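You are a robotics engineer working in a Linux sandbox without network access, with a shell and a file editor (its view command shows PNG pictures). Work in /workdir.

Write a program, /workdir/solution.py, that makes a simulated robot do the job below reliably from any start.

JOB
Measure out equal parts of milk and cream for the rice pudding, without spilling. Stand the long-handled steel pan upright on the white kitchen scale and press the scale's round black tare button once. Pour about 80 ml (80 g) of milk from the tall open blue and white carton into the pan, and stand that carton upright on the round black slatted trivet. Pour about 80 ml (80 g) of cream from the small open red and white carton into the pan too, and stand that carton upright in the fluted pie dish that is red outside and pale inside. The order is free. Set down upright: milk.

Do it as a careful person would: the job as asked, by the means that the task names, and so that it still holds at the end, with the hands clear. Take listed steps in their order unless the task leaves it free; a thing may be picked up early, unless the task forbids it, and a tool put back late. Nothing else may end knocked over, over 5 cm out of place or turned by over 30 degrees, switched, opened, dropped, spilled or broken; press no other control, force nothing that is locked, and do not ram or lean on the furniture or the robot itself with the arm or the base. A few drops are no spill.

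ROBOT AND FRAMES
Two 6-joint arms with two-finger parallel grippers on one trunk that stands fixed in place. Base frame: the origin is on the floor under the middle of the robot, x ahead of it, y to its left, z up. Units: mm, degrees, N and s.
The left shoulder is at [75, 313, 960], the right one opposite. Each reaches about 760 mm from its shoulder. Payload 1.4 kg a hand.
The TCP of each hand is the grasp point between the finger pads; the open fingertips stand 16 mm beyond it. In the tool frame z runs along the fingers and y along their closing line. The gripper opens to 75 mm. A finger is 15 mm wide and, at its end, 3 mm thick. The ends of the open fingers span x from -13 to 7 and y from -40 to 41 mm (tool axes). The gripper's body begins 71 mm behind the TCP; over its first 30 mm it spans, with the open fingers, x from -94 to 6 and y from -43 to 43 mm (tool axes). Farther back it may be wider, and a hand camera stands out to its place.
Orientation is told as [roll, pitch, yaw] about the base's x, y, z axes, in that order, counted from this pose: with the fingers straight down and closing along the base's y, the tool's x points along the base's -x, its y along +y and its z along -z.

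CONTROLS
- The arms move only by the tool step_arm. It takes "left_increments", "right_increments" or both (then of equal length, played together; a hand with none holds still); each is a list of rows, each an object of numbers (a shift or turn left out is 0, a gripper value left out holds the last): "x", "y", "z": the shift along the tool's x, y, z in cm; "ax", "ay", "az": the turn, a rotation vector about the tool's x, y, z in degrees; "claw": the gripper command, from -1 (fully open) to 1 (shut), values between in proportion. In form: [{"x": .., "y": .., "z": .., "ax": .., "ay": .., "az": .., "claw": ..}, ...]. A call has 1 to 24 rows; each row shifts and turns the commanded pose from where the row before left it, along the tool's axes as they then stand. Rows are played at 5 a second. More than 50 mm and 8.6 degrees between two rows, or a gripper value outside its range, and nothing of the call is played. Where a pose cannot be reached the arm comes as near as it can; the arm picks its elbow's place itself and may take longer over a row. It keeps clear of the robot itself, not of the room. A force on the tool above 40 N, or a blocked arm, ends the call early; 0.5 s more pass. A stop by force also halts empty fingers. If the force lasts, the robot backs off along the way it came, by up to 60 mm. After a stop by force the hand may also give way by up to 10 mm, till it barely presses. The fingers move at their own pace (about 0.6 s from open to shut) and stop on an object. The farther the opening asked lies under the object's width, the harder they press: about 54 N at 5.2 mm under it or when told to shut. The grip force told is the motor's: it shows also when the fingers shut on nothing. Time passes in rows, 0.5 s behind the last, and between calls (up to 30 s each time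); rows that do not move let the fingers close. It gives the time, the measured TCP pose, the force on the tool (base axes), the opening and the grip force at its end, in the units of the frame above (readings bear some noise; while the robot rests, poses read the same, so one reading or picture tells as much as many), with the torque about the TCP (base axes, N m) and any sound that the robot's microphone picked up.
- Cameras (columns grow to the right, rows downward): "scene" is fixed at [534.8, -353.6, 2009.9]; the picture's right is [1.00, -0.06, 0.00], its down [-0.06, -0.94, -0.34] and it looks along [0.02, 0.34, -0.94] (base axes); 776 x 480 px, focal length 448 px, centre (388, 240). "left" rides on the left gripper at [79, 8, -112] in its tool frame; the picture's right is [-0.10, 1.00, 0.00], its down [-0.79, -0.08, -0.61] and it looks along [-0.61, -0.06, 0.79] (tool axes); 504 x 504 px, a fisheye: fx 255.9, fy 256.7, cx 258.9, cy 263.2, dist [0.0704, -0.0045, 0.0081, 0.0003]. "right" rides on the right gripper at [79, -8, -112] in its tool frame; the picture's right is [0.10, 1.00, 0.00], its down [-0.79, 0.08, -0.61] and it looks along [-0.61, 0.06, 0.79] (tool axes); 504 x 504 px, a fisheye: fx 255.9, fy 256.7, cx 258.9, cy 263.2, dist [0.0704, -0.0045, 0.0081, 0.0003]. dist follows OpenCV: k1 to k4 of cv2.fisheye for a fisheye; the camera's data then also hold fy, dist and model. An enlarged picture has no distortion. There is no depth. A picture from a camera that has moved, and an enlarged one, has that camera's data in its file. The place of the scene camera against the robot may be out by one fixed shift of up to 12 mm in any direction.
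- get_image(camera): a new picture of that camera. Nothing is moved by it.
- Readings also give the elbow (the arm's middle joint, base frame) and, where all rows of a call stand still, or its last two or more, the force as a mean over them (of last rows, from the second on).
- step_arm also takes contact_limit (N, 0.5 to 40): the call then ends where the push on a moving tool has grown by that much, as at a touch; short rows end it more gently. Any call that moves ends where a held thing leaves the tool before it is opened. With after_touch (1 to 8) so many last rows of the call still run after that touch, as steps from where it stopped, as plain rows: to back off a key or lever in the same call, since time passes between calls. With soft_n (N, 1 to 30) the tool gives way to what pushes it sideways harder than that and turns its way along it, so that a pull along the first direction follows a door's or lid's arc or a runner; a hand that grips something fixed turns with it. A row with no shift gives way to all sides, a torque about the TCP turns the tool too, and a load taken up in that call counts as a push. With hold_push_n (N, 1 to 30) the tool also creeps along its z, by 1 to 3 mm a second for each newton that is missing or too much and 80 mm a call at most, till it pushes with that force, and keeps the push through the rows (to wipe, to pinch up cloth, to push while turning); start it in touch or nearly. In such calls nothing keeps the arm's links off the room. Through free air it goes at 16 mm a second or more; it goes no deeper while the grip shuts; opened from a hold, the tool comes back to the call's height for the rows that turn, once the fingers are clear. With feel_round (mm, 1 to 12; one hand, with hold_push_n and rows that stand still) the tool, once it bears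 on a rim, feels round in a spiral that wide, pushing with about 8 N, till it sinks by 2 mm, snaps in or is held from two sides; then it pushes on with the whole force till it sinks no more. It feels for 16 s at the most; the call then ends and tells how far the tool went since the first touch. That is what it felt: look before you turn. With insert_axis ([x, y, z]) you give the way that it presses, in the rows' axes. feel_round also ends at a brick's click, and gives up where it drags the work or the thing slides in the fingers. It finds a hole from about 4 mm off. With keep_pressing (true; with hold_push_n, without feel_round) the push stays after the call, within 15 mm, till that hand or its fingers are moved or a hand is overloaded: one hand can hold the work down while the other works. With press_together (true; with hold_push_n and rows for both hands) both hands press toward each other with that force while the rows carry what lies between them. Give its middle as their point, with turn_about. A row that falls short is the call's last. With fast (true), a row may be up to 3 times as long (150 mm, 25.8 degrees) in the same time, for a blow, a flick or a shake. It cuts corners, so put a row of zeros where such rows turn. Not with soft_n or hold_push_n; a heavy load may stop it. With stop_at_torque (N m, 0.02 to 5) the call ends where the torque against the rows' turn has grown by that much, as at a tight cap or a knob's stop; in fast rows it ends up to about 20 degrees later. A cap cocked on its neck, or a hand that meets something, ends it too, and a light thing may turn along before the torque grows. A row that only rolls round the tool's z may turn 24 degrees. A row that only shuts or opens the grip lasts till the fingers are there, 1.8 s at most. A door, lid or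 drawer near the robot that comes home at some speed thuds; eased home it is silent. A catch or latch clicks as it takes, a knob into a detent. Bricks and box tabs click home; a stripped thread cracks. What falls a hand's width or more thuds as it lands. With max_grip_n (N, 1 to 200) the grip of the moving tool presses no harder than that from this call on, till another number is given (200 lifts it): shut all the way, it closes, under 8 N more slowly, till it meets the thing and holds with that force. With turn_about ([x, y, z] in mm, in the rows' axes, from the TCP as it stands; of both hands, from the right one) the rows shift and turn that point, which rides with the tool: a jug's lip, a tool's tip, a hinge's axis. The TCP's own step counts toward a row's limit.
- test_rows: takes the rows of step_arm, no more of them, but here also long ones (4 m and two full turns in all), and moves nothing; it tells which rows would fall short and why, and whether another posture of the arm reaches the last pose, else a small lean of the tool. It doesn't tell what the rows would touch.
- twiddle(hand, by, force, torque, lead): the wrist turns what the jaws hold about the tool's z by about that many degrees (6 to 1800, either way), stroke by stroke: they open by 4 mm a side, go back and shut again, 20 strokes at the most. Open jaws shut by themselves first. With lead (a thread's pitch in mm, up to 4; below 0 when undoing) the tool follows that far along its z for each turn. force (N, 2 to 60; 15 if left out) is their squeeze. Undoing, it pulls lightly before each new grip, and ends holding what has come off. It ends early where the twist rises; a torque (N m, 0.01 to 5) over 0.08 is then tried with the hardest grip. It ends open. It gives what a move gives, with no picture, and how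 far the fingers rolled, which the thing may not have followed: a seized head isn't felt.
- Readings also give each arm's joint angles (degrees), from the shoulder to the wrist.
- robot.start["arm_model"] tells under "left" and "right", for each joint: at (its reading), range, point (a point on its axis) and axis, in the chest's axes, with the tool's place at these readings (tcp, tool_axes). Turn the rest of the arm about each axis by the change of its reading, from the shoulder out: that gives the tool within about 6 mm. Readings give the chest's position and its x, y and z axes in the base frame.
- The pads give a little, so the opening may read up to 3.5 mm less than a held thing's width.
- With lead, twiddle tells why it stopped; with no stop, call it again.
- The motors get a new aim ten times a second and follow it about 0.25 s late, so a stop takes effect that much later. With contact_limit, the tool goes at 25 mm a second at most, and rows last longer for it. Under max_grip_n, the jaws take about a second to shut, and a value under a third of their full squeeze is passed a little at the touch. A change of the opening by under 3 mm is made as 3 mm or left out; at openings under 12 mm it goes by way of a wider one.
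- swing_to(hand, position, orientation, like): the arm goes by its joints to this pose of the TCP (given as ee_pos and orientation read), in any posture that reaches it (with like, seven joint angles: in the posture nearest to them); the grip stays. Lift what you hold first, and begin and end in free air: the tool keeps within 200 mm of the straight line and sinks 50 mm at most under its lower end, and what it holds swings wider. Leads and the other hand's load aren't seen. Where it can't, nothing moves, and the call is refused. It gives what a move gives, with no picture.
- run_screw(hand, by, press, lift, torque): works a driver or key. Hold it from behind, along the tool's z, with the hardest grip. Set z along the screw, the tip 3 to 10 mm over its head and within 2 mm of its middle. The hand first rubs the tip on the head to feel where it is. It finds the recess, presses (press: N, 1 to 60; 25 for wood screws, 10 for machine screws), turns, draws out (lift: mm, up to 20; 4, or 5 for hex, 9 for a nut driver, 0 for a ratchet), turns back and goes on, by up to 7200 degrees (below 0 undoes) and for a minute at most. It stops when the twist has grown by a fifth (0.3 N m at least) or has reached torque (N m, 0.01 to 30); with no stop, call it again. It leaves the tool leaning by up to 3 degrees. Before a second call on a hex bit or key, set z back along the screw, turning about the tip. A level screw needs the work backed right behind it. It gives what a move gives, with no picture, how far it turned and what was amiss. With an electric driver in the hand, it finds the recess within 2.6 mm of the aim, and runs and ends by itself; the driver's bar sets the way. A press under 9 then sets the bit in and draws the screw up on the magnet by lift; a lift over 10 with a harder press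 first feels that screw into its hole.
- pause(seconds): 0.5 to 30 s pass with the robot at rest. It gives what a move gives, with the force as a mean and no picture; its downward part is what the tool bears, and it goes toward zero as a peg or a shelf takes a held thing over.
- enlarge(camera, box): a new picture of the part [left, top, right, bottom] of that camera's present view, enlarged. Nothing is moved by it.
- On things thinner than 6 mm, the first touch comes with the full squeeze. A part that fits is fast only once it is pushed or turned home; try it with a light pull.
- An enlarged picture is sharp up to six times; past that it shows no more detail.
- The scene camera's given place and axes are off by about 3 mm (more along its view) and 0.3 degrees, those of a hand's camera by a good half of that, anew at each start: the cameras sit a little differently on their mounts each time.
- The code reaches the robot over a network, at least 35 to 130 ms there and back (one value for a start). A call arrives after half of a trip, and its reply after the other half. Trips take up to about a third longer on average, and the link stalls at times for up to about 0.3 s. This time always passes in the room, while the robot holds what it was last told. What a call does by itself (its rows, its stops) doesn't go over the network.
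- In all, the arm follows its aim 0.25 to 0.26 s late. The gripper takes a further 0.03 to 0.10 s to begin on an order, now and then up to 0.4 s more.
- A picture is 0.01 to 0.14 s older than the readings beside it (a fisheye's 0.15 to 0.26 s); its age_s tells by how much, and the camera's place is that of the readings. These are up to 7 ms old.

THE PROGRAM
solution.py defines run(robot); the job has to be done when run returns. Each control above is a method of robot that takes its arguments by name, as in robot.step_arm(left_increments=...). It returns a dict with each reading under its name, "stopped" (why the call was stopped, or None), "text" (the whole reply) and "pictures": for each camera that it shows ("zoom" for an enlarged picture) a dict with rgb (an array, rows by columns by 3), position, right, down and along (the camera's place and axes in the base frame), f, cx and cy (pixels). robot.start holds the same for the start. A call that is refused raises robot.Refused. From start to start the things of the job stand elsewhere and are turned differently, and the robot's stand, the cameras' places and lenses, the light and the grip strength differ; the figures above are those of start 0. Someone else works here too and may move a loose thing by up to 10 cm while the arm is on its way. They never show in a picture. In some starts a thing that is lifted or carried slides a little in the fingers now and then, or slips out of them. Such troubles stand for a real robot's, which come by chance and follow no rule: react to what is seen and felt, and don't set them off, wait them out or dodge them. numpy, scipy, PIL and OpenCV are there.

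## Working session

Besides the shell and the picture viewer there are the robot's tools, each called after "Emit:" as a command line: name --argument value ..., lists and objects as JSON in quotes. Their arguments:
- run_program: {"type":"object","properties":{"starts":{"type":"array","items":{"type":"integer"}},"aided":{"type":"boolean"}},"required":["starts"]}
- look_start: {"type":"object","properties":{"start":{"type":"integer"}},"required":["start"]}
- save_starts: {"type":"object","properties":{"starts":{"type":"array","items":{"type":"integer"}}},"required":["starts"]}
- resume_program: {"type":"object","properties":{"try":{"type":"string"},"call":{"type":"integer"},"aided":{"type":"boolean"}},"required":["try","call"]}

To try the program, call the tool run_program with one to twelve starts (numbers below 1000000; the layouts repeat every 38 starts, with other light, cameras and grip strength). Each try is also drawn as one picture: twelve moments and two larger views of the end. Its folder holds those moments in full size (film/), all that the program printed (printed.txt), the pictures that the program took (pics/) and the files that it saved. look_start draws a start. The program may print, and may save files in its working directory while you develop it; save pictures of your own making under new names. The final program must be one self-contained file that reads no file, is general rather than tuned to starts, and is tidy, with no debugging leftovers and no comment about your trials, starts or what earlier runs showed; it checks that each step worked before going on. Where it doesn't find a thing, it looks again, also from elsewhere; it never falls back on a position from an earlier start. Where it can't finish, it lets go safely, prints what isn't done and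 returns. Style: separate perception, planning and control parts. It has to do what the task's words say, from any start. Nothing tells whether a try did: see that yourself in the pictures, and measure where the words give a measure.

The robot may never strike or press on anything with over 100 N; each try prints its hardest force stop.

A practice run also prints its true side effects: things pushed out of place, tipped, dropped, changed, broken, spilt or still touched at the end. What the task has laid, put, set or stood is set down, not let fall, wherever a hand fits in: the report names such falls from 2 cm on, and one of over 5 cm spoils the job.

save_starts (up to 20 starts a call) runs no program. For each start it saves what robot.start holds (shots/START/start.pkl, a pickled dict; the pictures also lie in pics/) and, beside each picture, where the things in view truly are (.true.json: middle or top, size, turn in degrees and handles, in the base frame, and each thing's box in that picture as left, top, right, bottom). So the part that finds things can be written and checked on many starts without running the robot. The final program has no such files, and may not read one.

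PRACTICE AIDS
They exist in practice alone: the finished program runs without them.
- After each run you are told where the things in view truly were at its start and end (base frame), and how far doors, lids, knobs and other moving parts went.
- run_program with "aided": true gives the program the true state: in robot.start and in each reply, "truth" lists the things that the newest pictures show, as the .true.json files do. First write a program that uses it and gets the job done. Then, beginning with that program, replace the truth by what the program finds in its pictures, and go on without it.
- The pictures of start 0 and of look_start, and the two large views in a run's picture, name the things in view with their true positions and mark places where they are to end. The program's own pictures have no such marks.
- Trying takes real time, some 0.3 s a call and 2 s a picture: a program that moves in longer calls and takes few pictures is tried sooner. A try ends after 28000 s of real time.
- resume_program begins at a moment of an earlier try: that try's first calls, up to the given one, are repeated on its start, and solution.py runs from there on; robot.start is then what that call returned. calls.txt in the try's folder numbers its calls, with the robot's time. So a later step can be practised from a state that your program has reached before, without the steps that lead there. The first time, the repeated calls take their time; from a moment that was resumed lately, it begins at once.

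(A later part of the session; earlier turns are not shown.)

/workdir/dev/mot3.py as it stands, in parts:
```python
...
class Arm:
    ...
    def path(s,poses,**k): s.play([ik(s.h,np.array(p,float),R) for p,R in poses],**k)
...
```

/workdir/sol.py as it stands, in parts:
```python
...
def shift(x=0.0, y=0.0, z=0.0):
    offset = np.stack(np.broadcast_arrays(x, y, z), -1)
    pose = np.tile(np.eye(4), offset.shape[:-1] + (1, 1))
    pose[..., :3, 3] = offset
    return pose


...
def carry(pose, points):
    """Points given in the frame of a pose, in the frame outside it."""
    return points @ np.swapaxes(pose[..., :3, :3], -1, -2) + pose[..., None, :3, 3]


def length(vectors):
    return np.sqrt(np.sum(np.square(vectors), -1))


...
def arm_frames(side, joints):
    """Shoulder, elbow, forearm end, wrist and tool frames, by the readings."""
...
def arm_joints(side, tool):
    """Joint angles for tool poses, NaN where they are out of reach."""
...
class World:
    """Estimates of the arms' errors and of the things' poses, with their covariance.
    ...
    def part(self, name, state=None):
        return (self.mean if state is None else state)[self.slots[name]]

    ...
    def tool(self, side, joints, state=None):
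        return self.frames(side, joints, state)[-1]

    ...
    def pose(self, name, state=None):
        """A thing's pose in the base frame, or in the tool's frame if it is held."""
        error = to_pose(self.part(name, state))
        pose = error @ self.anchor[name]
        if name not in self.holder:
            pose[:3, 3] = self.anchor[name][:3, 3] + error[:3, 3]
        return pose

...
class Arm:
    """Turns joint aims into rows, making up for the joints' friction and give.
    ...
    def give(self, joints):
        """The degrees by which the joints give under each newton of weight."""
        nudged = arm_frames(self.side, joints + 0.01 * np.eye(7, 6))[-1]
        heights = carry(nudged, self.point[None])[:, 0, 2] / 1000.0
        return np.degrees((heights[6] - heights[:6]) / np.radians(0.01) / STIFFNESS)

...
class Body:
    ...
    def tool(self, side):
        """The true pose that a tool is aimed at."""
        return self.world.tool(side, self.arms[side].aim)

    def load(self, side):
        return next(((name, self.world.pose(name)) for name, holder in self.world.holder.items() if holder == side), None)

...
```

```bash
cd /workdir; cut -c10-170 runs/027_start76/log.txt | grep -v ' go left\|route' | head -120
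```

```text
 586 -6.12570651199241 0.8483675993011602
 238
 BLK true 72 13.4 read 37 6.1 [ 42.1 -12.8  93.1  18.4 122.1  -4.2] [-0.3  1.8  1.2  4.  -1.2  2.3] 0.00 [ 1.5 -1.8 -2.7]
     true 66 12.8 read 30 5.5 [ 47.3 -13.3  87.2  29.5 112.7   5.4] [-0.4  0.6  1.6  3.6 -1.   1.4] 0.00 [-1.2  2.6 -7.9]
     true 66 13.2 read 32 5.9 [ 54.5  -6.4  82.7  27.8 121.1   8.5] [-0.2  0.5  1.8  4.1 -1.7  1.6] 0.10 [ 0.3  2.3 -6.6]
     true 59 12.2 read 27 5.0 [ 52.8   1.2  74.4  36.7 114.   -2.2] [ 0.2  0.6  1.3  3.3 -1.2  2.2] 0.00 [-1.3  1.8 -7.8]
   (blocked on the way)
 BLK true 77 14.7 read 44 7.5 [ 52.2   6.2  71.4  32.2 111.4 -16.5] [ 0.1  2.1  1.4  4.4 -1.7  2.5] 0.00 [-0.1 -1.3 -3.9]
   (blocked on the way)
 BLK true 82 15.2 read 48 7.9 [ 51.9   2.6  88.3  15.4 109.6 -20.1] [ 0.1  1.8  1.8  4.6 -1.7  2.4] 0.10 [ 0.3 -1.2 -3.7]
     true 64 13.8 read 32 6.5 [ 46.7   7.7  59.   50.5  93.7 -23.3] [ 0.3  0.7  1.8  3.6 -0.8  2.5] 0.10 [-2.4  1.2 -7.6]
     true 56 13.2 read 26 5.8 [ 45.8   8.8  47.   66.3  90.5 -12.5] [ 0.   0.7  1.4  3.5 -1.2  1.4] 0.00 [-2.3  1.7 -9.1]
     true 63 14.7 read 33 7.3 [ 49.8   0.6  69.9  54.8  87.8 -28.3] [-0.3  1.5  1.1  4.2 -1.4  2.1] 0.00 [ 2.1 -3.5 -0.2]
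     true 60 14.4 read 30 6.9 [ 53.7  -9.7  77.8  53.2  93.1 -14.7] [-0.1  1.6  0.6  4.5 -1.5  1.5] 0.10 [ 2.8 -2.2 -0.6]
     true 58 13.3 read 26 5.8 [ 53.7  14.3  41.4  65.3  85.  -13.2] [-0.   0.4  1.9  3.2 -0.7  1.3] 0.00 [-2.1  3.5 -8.1]
     true 57 14.2 read 28 6.8 [ 47.5  11.1  60.7  54.7  72.9 -29.1] [0.4 0.5 1.2 4.3 0.1 2.1] 0.00 [-1.1  1.1 -3. ]
     true 68 16.4 read 39 8.9 [ 41.4   6.4  70.7  49.8  69.9 -40.4] [ 0.2  2.3  0.5  5.1 -0.   2.1] 0.10 [ 2.9 -3.4 -0.2]
     true 66 15.6 read 36 8.2 [ 40.6   9.1  59.2  54.   65.  -49.3] [0.4 0.9 1.7 4.3 0.6 2.3] 0.00 [-3.5  1.9 -8.1]
     true 61 14.6 read 31 7.1 [ 41.6  16.6  42.9  65.9  70.5 -41.7] [-0.1  0.9  1.6  4.1 -0.7  1.4] 0.00 [-2.4  4.  -8.7]
   (blocked on the way)
 BLK true 79 18.6 read 49 11.1 [ 33.7  -2.8  82.   37.7  52.7 -48.3] [-0.   2.2  1.6  5.8  0.8  2.2] 0.00 [ 0.6 -0.7 -5.1]
 BLK true 72 17.4 read 41 9.9 [ 32.8  -5.   82.5  31.9  50.4 -26.4] [0.1 2.1 0.8 5.9 0.7 1.5] 0.00 [ 3.8 -2.3 -0.8]
   (blocked on the way)
 BLK true 81 18.4 read 50 10.9 [ 35.8  -3.6  94.6  18.5  54.5 -23.8] [-0.1  2.1  1.7  6.   0.6  1.9] 0.10 [ 2.1 -0.6 -5.3]
   (blocked on the way)
 BLK true 84 17.8 read 50 10.3 [ 44.5 -14.8 104.9  13.7  63.2 -13.5] [-0.1  2.   2.   5.4  0.3  1.8] 0.00 [ 2.4 -1.5 -4.3]
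     true 62 16.2 read 34 8.8 [ 41.1 -11.2  87.2  42.4  53.2 -40.3] [0.4 0.5 1.9 4.4 1.3 2.7] 0.00 [-2.5  0.8 -7.6]
     true 56 15.0 read 29 7.6 [ 41.8  -1.5  65.3  62.   52.  -44.1] [-0.3 -0.   2.6  3.4  0.5  2.1] 0.00 [-1.6  1.9 -8.9]
     true 38 14.3 read 20 7.3 [ 18.3  -9.5  79.1  67.4  28.4 -61.2] [0.2 0.1 1.3 2.9 3.1 2.5] 0.00 [-1.7 -1.9 -3.7]
     true 54 17.1 read 30 9.6 [ 14.7 -17.4  97.9  41.6  32.8 -58.6] [0.1 1.6 0.5 5.5 1.1 2.2] 0.00 [ 2.7  0.1 -0.8]
     true 45 15.8 read 27 8.4 [ 15.1 -16.1  93.4  64.7  36.3 -76.3] [-0.1  0.9  1.5  3.9  1.6  2.3] 0.00 [-1.3 -0.1 -7.2]
     true 41 14.2 read 22 6.8 [ 27.2 -13.1  96.5  64.3  45.8 -78.4] [-0.5  0.7  1.1  3.4  0.8  2. ] 0.00 [ 0.3  0.4 -3.6]
     true 49 14.6 read 26 7.1 [ 32.9   8.   68.1  62.6  47.9 -57.9] [-0.2  0.8  1.3  3.9  0.8  1.4] 0.00 [-2.   2.3 -5.4]
     true 48 14.6 read 26 7.2 [ 36.4  11.7  65.5  63.1  47.7 -58.9] [-0.2  1.   0.9  3.9  1.5  1.7] 0.00 [-2.9  1.5 -7.3]
     true 60 16.4 read 35 8.9 [ 43.    4.6  82.   50.6  54.  -61.9] [-0.3  2.3  0.5  4.8  0.3  1.9] 0.10 [ 4.1 -2.6 -1.3]
     true 68 15.9 read 39 8.4 [ 47.5   1.   80.4  49.4  71.  -48.8] [-0.3  1.9  1.5  4.5 -1.   1.1] 0.10 [ 1.6  0.  -5.9]
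     true 58 14.7 read 31 7.2 [ 47.8  -5.6  87.1  46.   70.6 -23.4] [ 0.   1.7  0.8  4.2 -0.2  1.2] 0.00 [ 2.  -2.1 -1.8]
   (blocked on the way)
 BLK true 91 18.6 read 56 11.1 [ 44.  -20.8 119.9   3.   72.8 -27.4] [ 0.1  1.9  1.8  6.6 -0.   2.1] 0.00 [ 0.8 -2.4 -4.4]
     true 80 16.3 read 44 8.9 [ 39.4 -19.6 112.    7.   79.3 -28.2] [-0.   0.8  1.7  5.4 -0.8  2.6] 0.10 [-2.4  1.1 -7.2]
     true 73 14.1 read 38 6.7 [ 56.9 -13.9 102.7  12.2 105.9 -15.2] [-0.1  0.6  2.   4.2 -1.3  1.6] 0.00 [-0.2  3.1 -7.3]
     true 64 12.8 read 31 5.5 [ 53.1 -12.   96.5  22.1 116.8   5. ] [ 0.4  0.5  1.9  3.3 -1.6  1.4] 0.00 [-1.4  1.6 -7.4]
     true 51 12.5 read 24 5.1 [37.5 -9.8 81.2 55.  92.5 -5. ] [ 0.1  0.4  1.6  2.7 -1.1  1.9] 0.00 [-2.7  0.  -7. ]
     true 66 15.9 read 36 8.4 [ 22.4 -13.6  84.   50.   80.9 -33.6] [ 0.1  1.5  0.9  5.4 -0.9  2.2] 0.00 [ 2.  -0.7 -1.3]
     true 54 14.5 read 28 7.0 [ 12.3 -18.5  98.9  50.4  73.  -31.6] [ 0.3  1.4  0.9  4.2 -0.3  1.4] 0.00 [ 3.2 -1.  -1.2]
     true 46 16.4 read 29 9.2 [ -4.4 -11.4  88.2  65.   25.5 -84.5] [0.1 0.8 1.5 4.1 3.1 2.5] 0.00 [-1.6 -2.8 -6.2]
     true 47 15.8 read 29 8.7 [ 14.7  -1.8  94.   44.5  21.4 -68.2] [-0.2  1.   1.4  4.   3.1  1.8] 0.00 [-3.1 -0.9 -6.8]
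     true 45 15.9 read 28 8.7 [ 17.2   1.4  89.4  51.3  24.7 -86.6] [-0.3  0.6  1.7  3.2  2.1  3. ] 0.00 [-0.6 -0.4 -2.7]
     true 57 17.1 read 35 10.0 [ 22.2  -0.6  95.5  34.7  22.7 -73.1] [0.  1.8 0.9 4.6 3.5 2.2] 0.10 [ 4.4 -0.2 -1.7]
     true 61 16.4 read 34 8.8 [ 26.7  -0.8 102.4  12.7  38.8 -44.7] [-0.3  0.6  1.4  5.4  0.6  1.7] 0.00 [ 1.2  1.1 -2. ]
     true 60 16.4 read 35 9.1 [ 27.5   8.7  91.1  21.8  36.4 -45.9] [-0.1  0.5  2.3  3.7  2.   2.7] 0.00 [-4.7  2.  -7.3]
     true 64 15.6 read 37 8.1 [ 37.1  12.6  79.3  34.   54.7 -46.2] [-0.1  0.7  2.2  4.1  0.2  1.8] 0.10 [-3.7  2.8 -7.5]
     true 56 14.1 read 30 6.6 [ 38.9  16.5  64.4  52.2  61.3 -39.1] [0.1 0.6 2.1 3.2 0.1 1.3] 0.00 [-2.6  2.9 -6.1]
     true 50 14.9 read 29 7.6 [ 30.7  15.2  71.4  48.5  35.2 -53. ] [0.1 0.3 2.4 2.8 2.3 2.1] 0.10 [-4.9  0.4 -6.6]
     true 45 15.2 read 28 8.3 [ 25.4  29.4  52.4  62.4  19.5 -76.6] [0.2 0.1 2.6 1.9 3.8 2.9] 0.00 [-5.3  0.2 -6.7]
     true 71 17.0 read 44 9.5 [ 29.2  15.9  69.4  30.8  40.5 -30.2] [-0.2  2.2  1.6  4.6  0.7  1.3] 0.00 [ 6.4 -2.1  0.5]
     true 65 15.9 read 36 8.4 [ 33.   21.8  61.3  36.3  53.8 -31.7] [-0.1  0.8  1.9  4.1  0.   2.3] 0.00 [-2.6  2.5 -5.6]
   (blocked on the way)
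 BLK true 86 18.3 read 56 10.8 [ 32.1  19.3  74.7  21.9  56.1 -29.3] [0.1 2.7 1.5 5.4 0.6 1.8] 0.00 [ 2.1 -0.7 -4.1]
     true 76 16.5 read 42 9.1 [ 34.9  18.5  65.5  26.   65.8 -37.8] [-0.2  0.9  1.5  5.4 -0.4  2.4] 0.00 [-4.2  3.9 -6.8]
 BLK true 85 18.4 read 51 11.0 [ 31.7   1.   95.1  11.2  57.1 -37.1] [0.3 2.3 0.9 6.6 1.  2. ] 0.10 [ 4.2 -3.1 -1.1]
     true 71 17.8 read 40 10.3 [ 23.9   0.8  90.8  11.6  38.5 -41. ] [0.1 1.  1.4 6.  1.2 2.3] 0.10 [-4.1  0.1 -7.6]
   (blocked on the way)
 BLK true 98 19.3 read 62 11.9 [ 37.5  -0.9  85.4  17.2  69.2 -20.8] [0.  2.5 1.8 6.6 0.  2.1] 0.00 [ 0.5 -0.6 -6.2]
     true 63 14.3 read 32 6.8 [ 40.7  22.1  40.9  54.   74.3 -20.5] [-0.2  0.2  2.6  3.3 -0.8  1.6] 0.00 [-3.4  3.5 -8.9]
     true 61 15.9 read 33 8.4 [ 35.   27.5  38.8  60.6  50.7 -54.2] [0.1 0.4 2.4 3.9 0.9 2.4] 0.00 [-6.   2.  -8.9]
   (blocked on the way)
 BLK true 98 18.8 read 61 11.3 [ 45.2  -5.4 104.5   2.2  78.8 -28.3] [-0.1  2.2  1.8  6.7 -0.3  2.2] 0.00 [ 1.2 -0.4 -5.6]
 BLK true 80 15.1 read 44 7.7 [ 62.6  -9.3  86.6  25.2  98.3 -22.6] [-0.1  1.5  2.   4.2 -1.3  1.8] 0.00 [ 0.1  0.  -7.3]
     true 57 17.1 read 32 9.7 [ 19.6 -14.9 104.3  22.5  24.7 -52.3] [0.2 0.9 1.6 4.6 2.1 2.6] 0.00 [-3.3 -1.  -6.3]
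     true 57 16.2 read 30 8.6 [ 33.2  -6.2 114.   -3.8  34.7 -24. ] [-0.1  0.8  0.7  6.   0.9  1.3] 0.00 [-0.9  0.  -2.1]
 END cpu 2 {}
```

```bash
cd /workdir && cat > g2.py <<'EOF'
import pickle,sys
sys.path.insert(0,'dev')
from sol import *
np.set_printoptions(precision=1,suppress=True,linewidth=200)
rec,w=pickle.load(open('runs/027_start76/rec.pkl','rb'))
e=w['mean'][:15];print(e)
B=np.array([r['blocked'] for r in rec])
def sep(name,v):
    v=np.array(v);o=np.argsort(v)
    err=min((np.sum(B&(v<t))+np.sum(~B&(v>=t)),t) for t in v)
    print('%-28s errors %d thr %.1f  min blocked %.1f max free %.1f'%(name,*err,v[B].min(),v[~B].max()))
for a in (0,1):
  for s in (0,1):
    d=np.array([arm_frames('left',r['q']+a*e[:6])[-1][:3,3]+s*e[6:9]-r['cmd'][:3,3] for r in rec])
    sep('pos a%d s%d'%(a,s),length(d));sep('  z',-d[:,2])
    for zz in (-100,-166,50,100):
        d=np.array([(arm_frames('left',r['q']+a*e[:6])[-1]@shift(z=zz))[:3,3]+s*e[6:9]-(r['cmd']@shift(z=zz))[:3,3] for r in rec])
        sep('  point %d'%zz,length(d))
dq=np.array([r['q']-arm_joints('left',r['cmd']) for r in rec])
for k in range(6): sep('J%d'%(k+1),dq[:,k]*10)
from scipy.optimize import minimize
F=np.array([[float(x) for x in r['before'].split('left_wrist_force: [')[1].split(']')[0].split(',')] for r in rec])
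sep('F',length(F));
d=np.array([arm_frames('left',r['q']+e[:6])[-1][:3,3]+e[6:9]-r['cmd'][:3,3] for r in rec])
for k in np.argsort(-length(d))[:24]: print(B[k]*1,'%.0f'%length(d[k]),d[k],dq[k],F[k],rec[k]['cmd'][:3,3])
print(rec[0]['text'][:1500])
EOF
python g2.py
```

```text
[-0.   0.5 -0.2  7.  -1.4  0.3 20.  -3.2 -6.8 -1.  -2.9  0.3 -0.1  0.   0. ]
pos a0 s0                    errors 3 thr 43.9  min blocked 36.5 max free 44.1
  z                          errors 4 thr 41.4  min blocked 35.5 max free 44.0
  point -100                 errors 3 thr 31.1  min blocked 26.5 max free 35.0
  point -166                 errors 4 thr 22.7  min blocked 20.2 max free 29.2
  point 50                   errors 3 thr 50.4  min blocked 41.6 max free 50.7
  point 100                  errors 3 thr 56.8  min blocked 46.7 max free 57.5
pos a0 s1                    errors 2 thr 52.9  min blocked 50.1 max free 55.2
  z                          errors 4 thr 48.2  min blocked 42.4 max free 50.8
  point -100                 errors 1 thr 42.1  min blocked 42.1 max free 47.8
  point -166                 errors 1 thr 37.4  min blocked 37.4 max free 43.4
  point 50                   errors 2 thr 59.9  min blocked 54.4 max free 59.1
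  point 100                  errors 3 thr 58.8  min blocked 58.8 max free 65.5
pos a1 s0                    errors 4 thr 71.1  min blocked 62.8 max free 74.6
  z                          errors 3 thr 70.1  min blocked 62.5 max free 73.1
  point -100                 errors 4 thr 50.1  min blocked 41.4 max free 49.5
  point -166                 errors 8 thr 36.9  min blocked 27.4 max free 38.9
  point 50                   errors 4 thr 83.6  min blocked 73.5 max free 87.8
  point 100                  errors 4 thr 96.0  min blocked 84.2 max free 101.1
pos a1 s1                    errors 3 thr 72.0  min blocked 72.0 max free 80.1
  z                          errors 3 thr 76.9  min blocked 69.3 max free 80.0
  point -100                 errors 3 thr 55.7  min blocked 52.8 max free 57.1
  point -166                 errors 3 thr 43.0  min blocked 41.4 max free 48.9
  point 50                   errors 3 thr 81.7  min blocked 81.7 max free 92.9
  point 100                  errors 3 thr 91.7  min blocked 91.7 max free 105.7
J1                           errors 14 thr 3.9  min blocked -3.3 max free 3.9
J2                           errors 6 thr 17.8  min blocked 15.5 max free 23.4
J3                           errors 14 thr 26.0  min blocked 8.4 max free 26.0
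J4                           errors 8 thr 58.2  min blocked 40.3 max free 60.5
J5                           errors 14 thr 38.5  min blocked -16.7 max free 38.5
J6                           errors 14 thr 29.6  min blocked 14.7 max free 29.6
F                            errors 14 thr 10.9  min blocked 3.6 max free 10.9
1 98 [  8.2   0.4 -97.8] [-0.1  2.2  1.8  6.7 -0.3  2.2] [ 1.2 -0.4 -5.6] [ 387.9  -44.7 1219.3]
1 98 [ 11.8  -3.9 -97.1] [0.  2.5 1.8 6.6 0.  2.1] [ 0.5 -0.6 -6.2] [ 407.1  -20.5 1280.9]
1 91 [  5.2   2.1 -91. ] [ 0.1  1.9  1.8  6.6 -0.   2.1] [ 0.8 -2.4 -4.4] [ 332.7   -1.6 1194.7]
1 86 [ -0.7   4.7 -86.2] [0.1 2.7 1.5 5.4 0.6 1.8] [ 2.1 -0.7 -4.1] [ 482.   -52.4 1175.2]
1 85 [  4.5   0.6 -84.5] [0.3 2.3 0.9 6.6 1.  2. ] [ 4.2 -3.1 -1.1] [ 436.   -11.  1207.4]
1 84 [  8.4   2.8 -83.4] [-0.1  2.   2.   5.4  0.3  1.8] [ 2.4 -1.5 -4.3] [ 304.5  -32.6 1229.4]
1 82 [  6.9  -3.4 -81.6] [ 0.1  1.8  1.8  4.6 -1.7  2.4] [ 0.3 -1.2 -3.7] [ 416.6  -30.6 1224. ]
1 81 [  4.5   4.8 -81. ] [-0.1  2.1  1.7  6.   0.6  1.9] [ 2.1 -0.6 -5.3] [ 372.5  -27.9 1217.9]
0 80 [  5.2  -1.4 -80. ] [-0.   0.8  1.7  5.4 -0.8  2.6] [-2.4  1.1 -7.2] [ 375.1   32.5 1224.3]
1 80 [ 10.9  -3.  -79.1] [-0.1  1.5  2.   4.2 -1.3  1.8] [ 0.1  0.  -7.3] [ 292.8  -52.1 1285.5]
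1 79 [  3.6   4.7 -79.1] [-0.   2.2  1.6  5.8  0.8  2.2] [ 0.6 -0.7 -5.1] [ 372.5    0.3 1249.1]
1 77 [  7.8  -4.7 -76.9] [ 0.1  2.1  1.4  4.4 -1.7  2.5] [-0.1 -1.3 -3.9] [ 408.2  -19.9 1261.4]
0 76 [ -0.5   5.2 -76.1] [-0.2  0.9  1.5  5.4 -0.4  2.4] [-4.2  3.9 -6.8] [ 493.8  -54.7 1223.6]
0 73 [  8.2   0.7 -73. ] [-0.1  0.6  2.   4.2 -1.3  1.6] [-0.2  3.1 -7.3] [ 339.8  -18.6 1233.3]
1 72 [ 17.6  -8.7 -69.3] [-0.3  1.8  1.2  4.  -1.2  2.3] [ 1.5 -1.8 -2.7] [ 411.   108.5 1277.8]
1 72 [  7.2   1.4 -71.6] [0.1 2.1 0.8 5.9 0.7 1.5] [ 3.8 -2.3 -0.8] [ 356.1    0.5 1267.5]
0 71 [  5.3   4.1 -71. ] [-0.2  2.2  1.6  4.6  0.7  1.3] [ 6.4 -2.1  0.5] [ 434.7  -40.4 1216.2]
0 71 [  7.1   0.  -70.2] [0.1 1.  1.4 6.  1.2 2.3] [-4.1  0.1 -7.6] [ 433.8   10.7 1238.6]
0 68 [ -5.4   9.4 -66.9] [ 0.2  2.3  0.5  5.1 -0.   2.1] [ 2.9 -3.4 -0.2] [ 381.9  -20.  1203.1]
0 68 [ -5.3  15.9 -65.6] [-0.3  1.9  1.5  4.5 -1.   1.1] [ 1.6  0.  -5.9] [ 335.7  -32.4 1178.1]
0 66 [  9.   -0.6 -65.5] [-0.2  0.5  1.8  4.1 -1.7  1.6] [ 0.3  2.3 -6.6] [ 370.3    9.8 1274.8]
0 66 [ -6.9  -1.6 -65.5] [ 0.1  1.5  0.9  5.4 -0.9  2.2] [ 2.  -0.7 -1.3] [ 399.2  162.6 1236.2]
0 66 [ -3.6   8.5 -65.3] [0.4 0.9 1.7 4.3 0.6 2.3] [-3.5  1.9 -8.1] [ 385.1  -28.3 1250. ]
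0 66 [ 10.2   0.5 -64.7] [-0.4  0.6  1.6  3.6 -1.   1.4] [-1.2  2.6 -7.9] [ 369.7   54.4 1277.1]
time: 107.1
left_ee_pos: [412.7, 99.3, 1220.6]
left_orientation: [38.0, -75.2, -49.2]
left_wrist_force: [0.4, 0.3, -1.7]
left_mean force: [2.13, -1.1, -3.36]
left_ft_torque: [-0.34, 0.13, -0.01]
left_finger_gap: 7.4
left_grasp_force: 54.0
left_joint angles: [42.0, -12.3, 0.0, 93.7, 22.1, 121.1, -2.1]
left_elbow: [33.2, 323.8, 1218.0]
right_ee_pos: [302.3, -258.3, 1184.3]
right_orientation: [-0.6, -42.0, 10.6]
right_wrist_force: [0.4, -0.6, 0.1]
right_mean force: [-0.26, -0.46, -0.77]
right_ft_torque: [-0.01, 0.0, -0.03]
right_finger_gap: 75.0
right_grasp_force: 0.0
right_joint angles: [10.1, -17.3, 0.0, 75.4, 79.9, 90.3, -0.4]
right_elbow: [2.0, -310.1, 1211.9]
left joints allow a turn about the tool's z of: [110.0, -120.0]
chest position: [0.2, -0.2, 959.9]
chest axes: [[1.0, 0.0, -0.0001], [0.0, 1.0, 0.0], [0.0001, 0.0, 1.0]]
head pan, tilt: [7.4, 40.3]
stops so far: 1
stopped in row 1 (left hand): the arm was blocked; the commanded pose is now the measured one
```

```bash
cd /workdir && cat > g3.py <<'EOF'
import pickle,sys,glob,os
sys.path.insert(0,'dev')
from sol import *
np.set_printoptions(precision=1,suppress=True,linewidth=200)
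out=[]
for d in sorted(glob.glob('runs/019_start*')+glob.glob('runs/023_start*')+glob.glob('runs/024_start*')):
    best=[];
    for f in sorted(glob.glob(d+'/looks/[0-9][0-9][0-9].pkl'))[8:45]:
        L=pickle.load(open(f,'rb'));w=World();w.__dict__.update(L['w'])
        if 'pan' not in w.holder: continue
        h=w.holder['pan'];q=L['v'][0]['joints'][h]
        A=Arm.__new__(Arm);A.side=h;A.point=carry(w.pose('pan'),np.array([[18.,0,38]]))[0]
        cmd=arm_frames(h,q-3.8*A.give(q))[-1][:3,3];e=w.part(h)
        best.append((length(w.tool(h,q)[:3,3]-cmd),length(arm_frames(h,q)[-1][:3,3]+e[6:9]-cmd),length(arm_frames(h,q)[-1][:3,3]-cmd)))
    if best: out.append((np.max(best,0),d,e[3],np.array(best)[:,0]))
for m,d,e,b in sorted(out,key=lambda x:-x[0][0])[:22]: print(d,m,'%.1f'%e,b.round()[:12])
EOF
python g3.py
```

```text
runs/024_start76 [82.6 50.8 45.4] 7.1 [48. 48. 48. 60. 76. 81. 80. 82. 83. 82. 76. 58.]
runs/019_start0 [82.2 52.5 47. ] 7.5 [54. 54. 57. 60. 76. 79. 82. 78.]
runs/024_start70 [69.9 44.1 45.2] 2.5 [32. 31. 32. 35. 43. 52. 69. 70.]
runs/023_start26 [69.7 45.1 44. ] 4.9 [30. 29. 31. 35. 43. 69. 70.]
runs/019_start7 [69.1 46.  52.8] 2.3 [28. 29. 41. 43. 53. 60. 69. 69.]
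runs/023_start32 [68.7 44.  46.5] 2.3 [33. 33. 36. 36. 49. 69. 68.]
runs/019_start53 [63.7 42.8 44. ] 3.6 [64. 63. 57. 49. 57. 55. 52.]
runs/024_start34 [62.3 47.9 45.1] 3.5 [29. 29. 31. 37. 61. 62.]
runs/019_start16 [61.9 44.  41.8] 3.4 [34. 34. 36. 41. 46. 59. 62.]
runs/024_start33 [61.5 44.6 43.9] 4.3 [37. 37. 39. 51. 60. 61.]
runs/024_start63 [61.3 51.7 51.1] 0.2 [31. 30. 32. 36. 47. 60. 61.]
runs/024_start54 [60.6 44.9 42.2] 3.8 [32. 32. 32. 35. 44. 59. 61.]
runs/023_start19 [60.2 43.7 45.3] 1.6 [27. 26. 30. 30. 33. 44. 60. 59.]
runs/023_start22 [59.3 47.6 45. ] 1.9 [25. 25. 28. 31. 46. 59. 59.]
runs/024_start35 [56.3 46.5 43.7] 0.7 [30. 29. 37. 37. 39. 44. 56. 56.]
runs/019_start52 [54.6 39.5 40.9] 1.0 [28. 28. 29. 35. 38. 50. 54. 55.]
runs/023_start31 [52.3 44.9 43. ] -0.6 [26. 26. 30. 29. 31. 38. 52. 49.]
runs/023_start24 [52.3 43.9 42.8] -0.1 [24. 23. 26. 31. 39. 52. 52.]
runs/019_start40 [51.5 32.9 38.8] 0.6 [29. 29. 28. 32. 41. 51. 52.]
runs/023_start21 [51.5 42.2 44.7] 0.1 [23. 24. 27. 30. 39. 51. 51.]
runs/019_start43 [51.1 44.5 43. ] 0.1 [32. 31. 29. 29. 27. 40. 45. 51. 51.]
runs/019_start30 [51.1 43.9 52.9] -1.8 [21. 22. 23. 27. 51. 51.]
```

```bash
cd /workdir && cat sim.py; cat ed.py; cat build.sh
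```

```text
"""kinematic dry run with perfect perception"""
import sol,sys,time,pickle,json,traceback
from sol import *
from off import truth_pose,TN,read_pose
np.set_printoptions(precision=1,suppress=True,linewidth=200)
def things(s):
    ts=sum([json.load(open(f'shots/{s}/pics/000_{c}.true.json'))['things'] for c in('scene','left','right')],[])
    T={n:truth_pose(n,ts) for n in TN}
    if T['scale'] is None:
        b=[t for t in ts if 'tare' in t['name']][0]['centre'];T['scale']=shift(b[0]+86,b[1]+55,900)
    return T
class R:
    class Refused(Exception): pass
    def __init__(s,n,seed):
        s.start=pickle.load(open(f'shots/{n}/start.pkl','rb'));s.T=things(n);s.t=0;s.rng=np.random.default_rng(seed+1000*int(n));s.mv=s.rng.choice(list(TN)) if seed else None;s.mt=s.rng.uniform(40,200)
        s.cmd={h:read_pose(s.start,h) for h in SIDES};s.gap={h:75 for h in SIDES};s.held={};s.vol=dict(milk=s.rng.uniform(140,300),cream=s.rng.uniform(120,220));s.g=0;s.wet=-9;s.tare=0;s.calls=0;s.pics=0;s.minc=99;s.ev=[]
    def rep(s):
        r=dict(time=s.t,stopped=None,text='')
        for h in SIDES:
            P=s.cmd[h];r[h+'_ee_pos']=P[:3,3];r[h+'_orientation']=Rotation.from_matrix(P[:3,:3]@np.diag([-1.,1,-1])).as_euler('xyz',degrees=True);r[h+'_joint angles']=np.insert(arm_joints(h,P),2,0);r[h+'_finger_gap']=s.gap[h]
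        return r
    def flow(s,dt):
        s.t+=dt
        for h,(n,P) in s.held.items():
            s.T[n]=s.cmd[h]@P
            if n!='pan' and lean(s.T[n])>30:
                m=MODELS[n];w=m.width-2;th=np.radians(lean(s.T[n]));z=np.linspace(0,m.height,200)
                hs=np.arange(0,40,.25)[:,None];V=(np.clip(w/2-10+((m.lip[2]-z)*np.cos(th)+hs)/np.sin(th),0,w).mean(1)*w*m.height/1000);H=np.interp(s.vol[n],V,hs[:,0])
                q=min(.7*H**1.5*dt,max(s.vol[n]-V[0],0));s.vol[n]-=q;s.g+=q;s.wet=s.t if q>.02 else s.wet
        if s.mv and s.t>s.mt and s.mv not in [n for n,P in s.held.values()] and not(s.mv in('scale','pan') and s.tare) and not any(length(s.T[s.mv][:2,3]-s.T[k][:2,3])<70 for k in s.T if k!=s.mv):
            for _ in range(50):
                a=s.rng.uniform(0,6.3);d=s.rng.uniform(40,100);P=shift(d*np.cos(a),d*np.sin(a))@s.T[s.mv]@turn('z',s.rng.uniform(-25,25));pts=carry(P,MODELS[s.mv].skin)
                if P[0,3]>s.T['scale'][0,3]-170 and P[0,3]<s.T['scale'][0,3]+(170 if s.mv=='dish' else 80) and all(MODELS[k].distance(s.T[k],pts).min()>8 for k in s.T if k!=s.mv) and all(ball_distance(pts,arm_balls(arm_frames(h,arm_joints(h,s.cmd[h])),75)).min()>120 for h in SIDES):
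                    s.T[s.mv]=P;s.ev.append(f'MOVE {s.mv}');s.mv=None;break
    def step_arm(s,**k):
        s.calls+=1
        for i in range(max(map(len,k.values()))):
            for h in SIDES:
                if h+'_increments' not in k: continue
                r=k[h+'_increments'][i];v=np.array([r.get(a,0) for a in('x','y','z','ax','ay','az')])*[10,10,10,1,1,1];assert length(v[:3])<=50 and length(v[3:])<=8.6
                s.cmd[h]=s.cmd[h]@to_pose(v);q=arm_joints(h,s.cmd[h]);assert np.isfinite(q).all()
                if 'claw' in r:
                    g=37.5*(1-r['claw']);p=s.cmd[h][:3,3]
                    if g<1 and h not in s.held and s.gap[h]>1:
                        for n in STANDS:
                            if MODELS[n].distance(s.T[n],p[None])[0]<0: s.held[h]=n,inverse(s.cmd[h])@s.T[n];s.ev.append(f'{h[0]}:{n}')
                    if h in s.held and g>MODELS[s.held[h][0]].width: del s.held[h]
                    s.gap[h]=MODELS[s.held[h][0]].width if h in s.held else g
                if length(carry(s.cmd[h],FINGERTIP[None])[0]-carry(s.T['scale'],BUTTON[None])[0])<6: s.tare=1
            s.flow(.2)
        s.flow(.6);return s.rep()
    def swing_to(s,hand,position,orientation,like): s.cmd[hand]=read_pose({hand+'_ee_pos':position,hand+'_orientation':orientation},hand);s.flow(3);return s.rep()
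    def pause(s,seconds): s.flow(seconds+.1);return s.rep()
_route=sol.route
def troute(room,*a):
    t=time.time();r=_route(room,*a)
    if VERB and a[3]: print(room.side,a[3][0],'%.1fs'%(time.time()-t),*[np.r_[(hand_pose(*x)@a[3][1])[:3,3],x[3]].round() for x in r])
    return r
sol.route=troute;import os;VERB=os.environ.get('V');sol.MAX_SETBACKS=4
def go(n,seed):
    r=R(n,seed);sol.FRICTION=sol.FRICTION*0+1e-3;sol.STIFFNESS=sol.STIFFNESS*0+1e5
    sol.Arm.correct=lambda s,w:False
    def views(b): b.wait(.5);r.pics+=2;return [type('V',(),dict(joints=b.joints(),side='x'))]
    def track(w,n,v,*a):
        h=w.holder.get(n);w.put(n,inverse(r.cmd[h])@r.T[n] if h else shift(*r.T[n][:2,3],w.pose(n)[2,3] if n in w.anchor else 900)@turn('z',heading(r.T[n][:3,0])),h);return True
    def weigh(j,sides=0): r.pics+=1;r.flow(.15);return round(r.g+389*(1-r.tare)-min(7,r.g)*(r.t-r.wet<2))
    sol.Body.views=views;sol.Body.close_up=lambda *a:None;sol.track=sol.detect=track;sol.calibrate=lambda w,v:1;sol.Job.weigh=weigh
    oi=sol.Setback.__init__;sol.Setback.__init__=lambda s,*a:(r.ev.append('!'+a[0]),Exception.__init__(s,*a))[1]
    t=time.time();print(n,seed,end=' ')
    try: run(r)
    except Exception: print(traceback.format_exc()[-300:])
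    print('    t%.0f calls %d pics %d cpu %.0f g%.0f'%(r.t,r.calls,r.pics,time.time()-t,r.g),r.ev,flush=True)
if __name__=='__main__':
    for n in sys.argv[2:]: go(n,int(sys.argv[1]))
def sub(p,*pairs):
    p='/workdir/src/'+p;s=open(p).read()
    for a,b in zip(pairs[::2],pairs[1::2]):
        if isinstance(a,tuple): a=s[s.index(a[0]):s.index(a[1],s.index(a[0])) if a[1] else None]
        assert s.count(a)==1,(p,a,s.count(a));s=s.replace(a,b)
    open(p,'w').write(s)
#!/bin/bash
cd /workdir; cat src/[a-z]_*.py > sol.py
```

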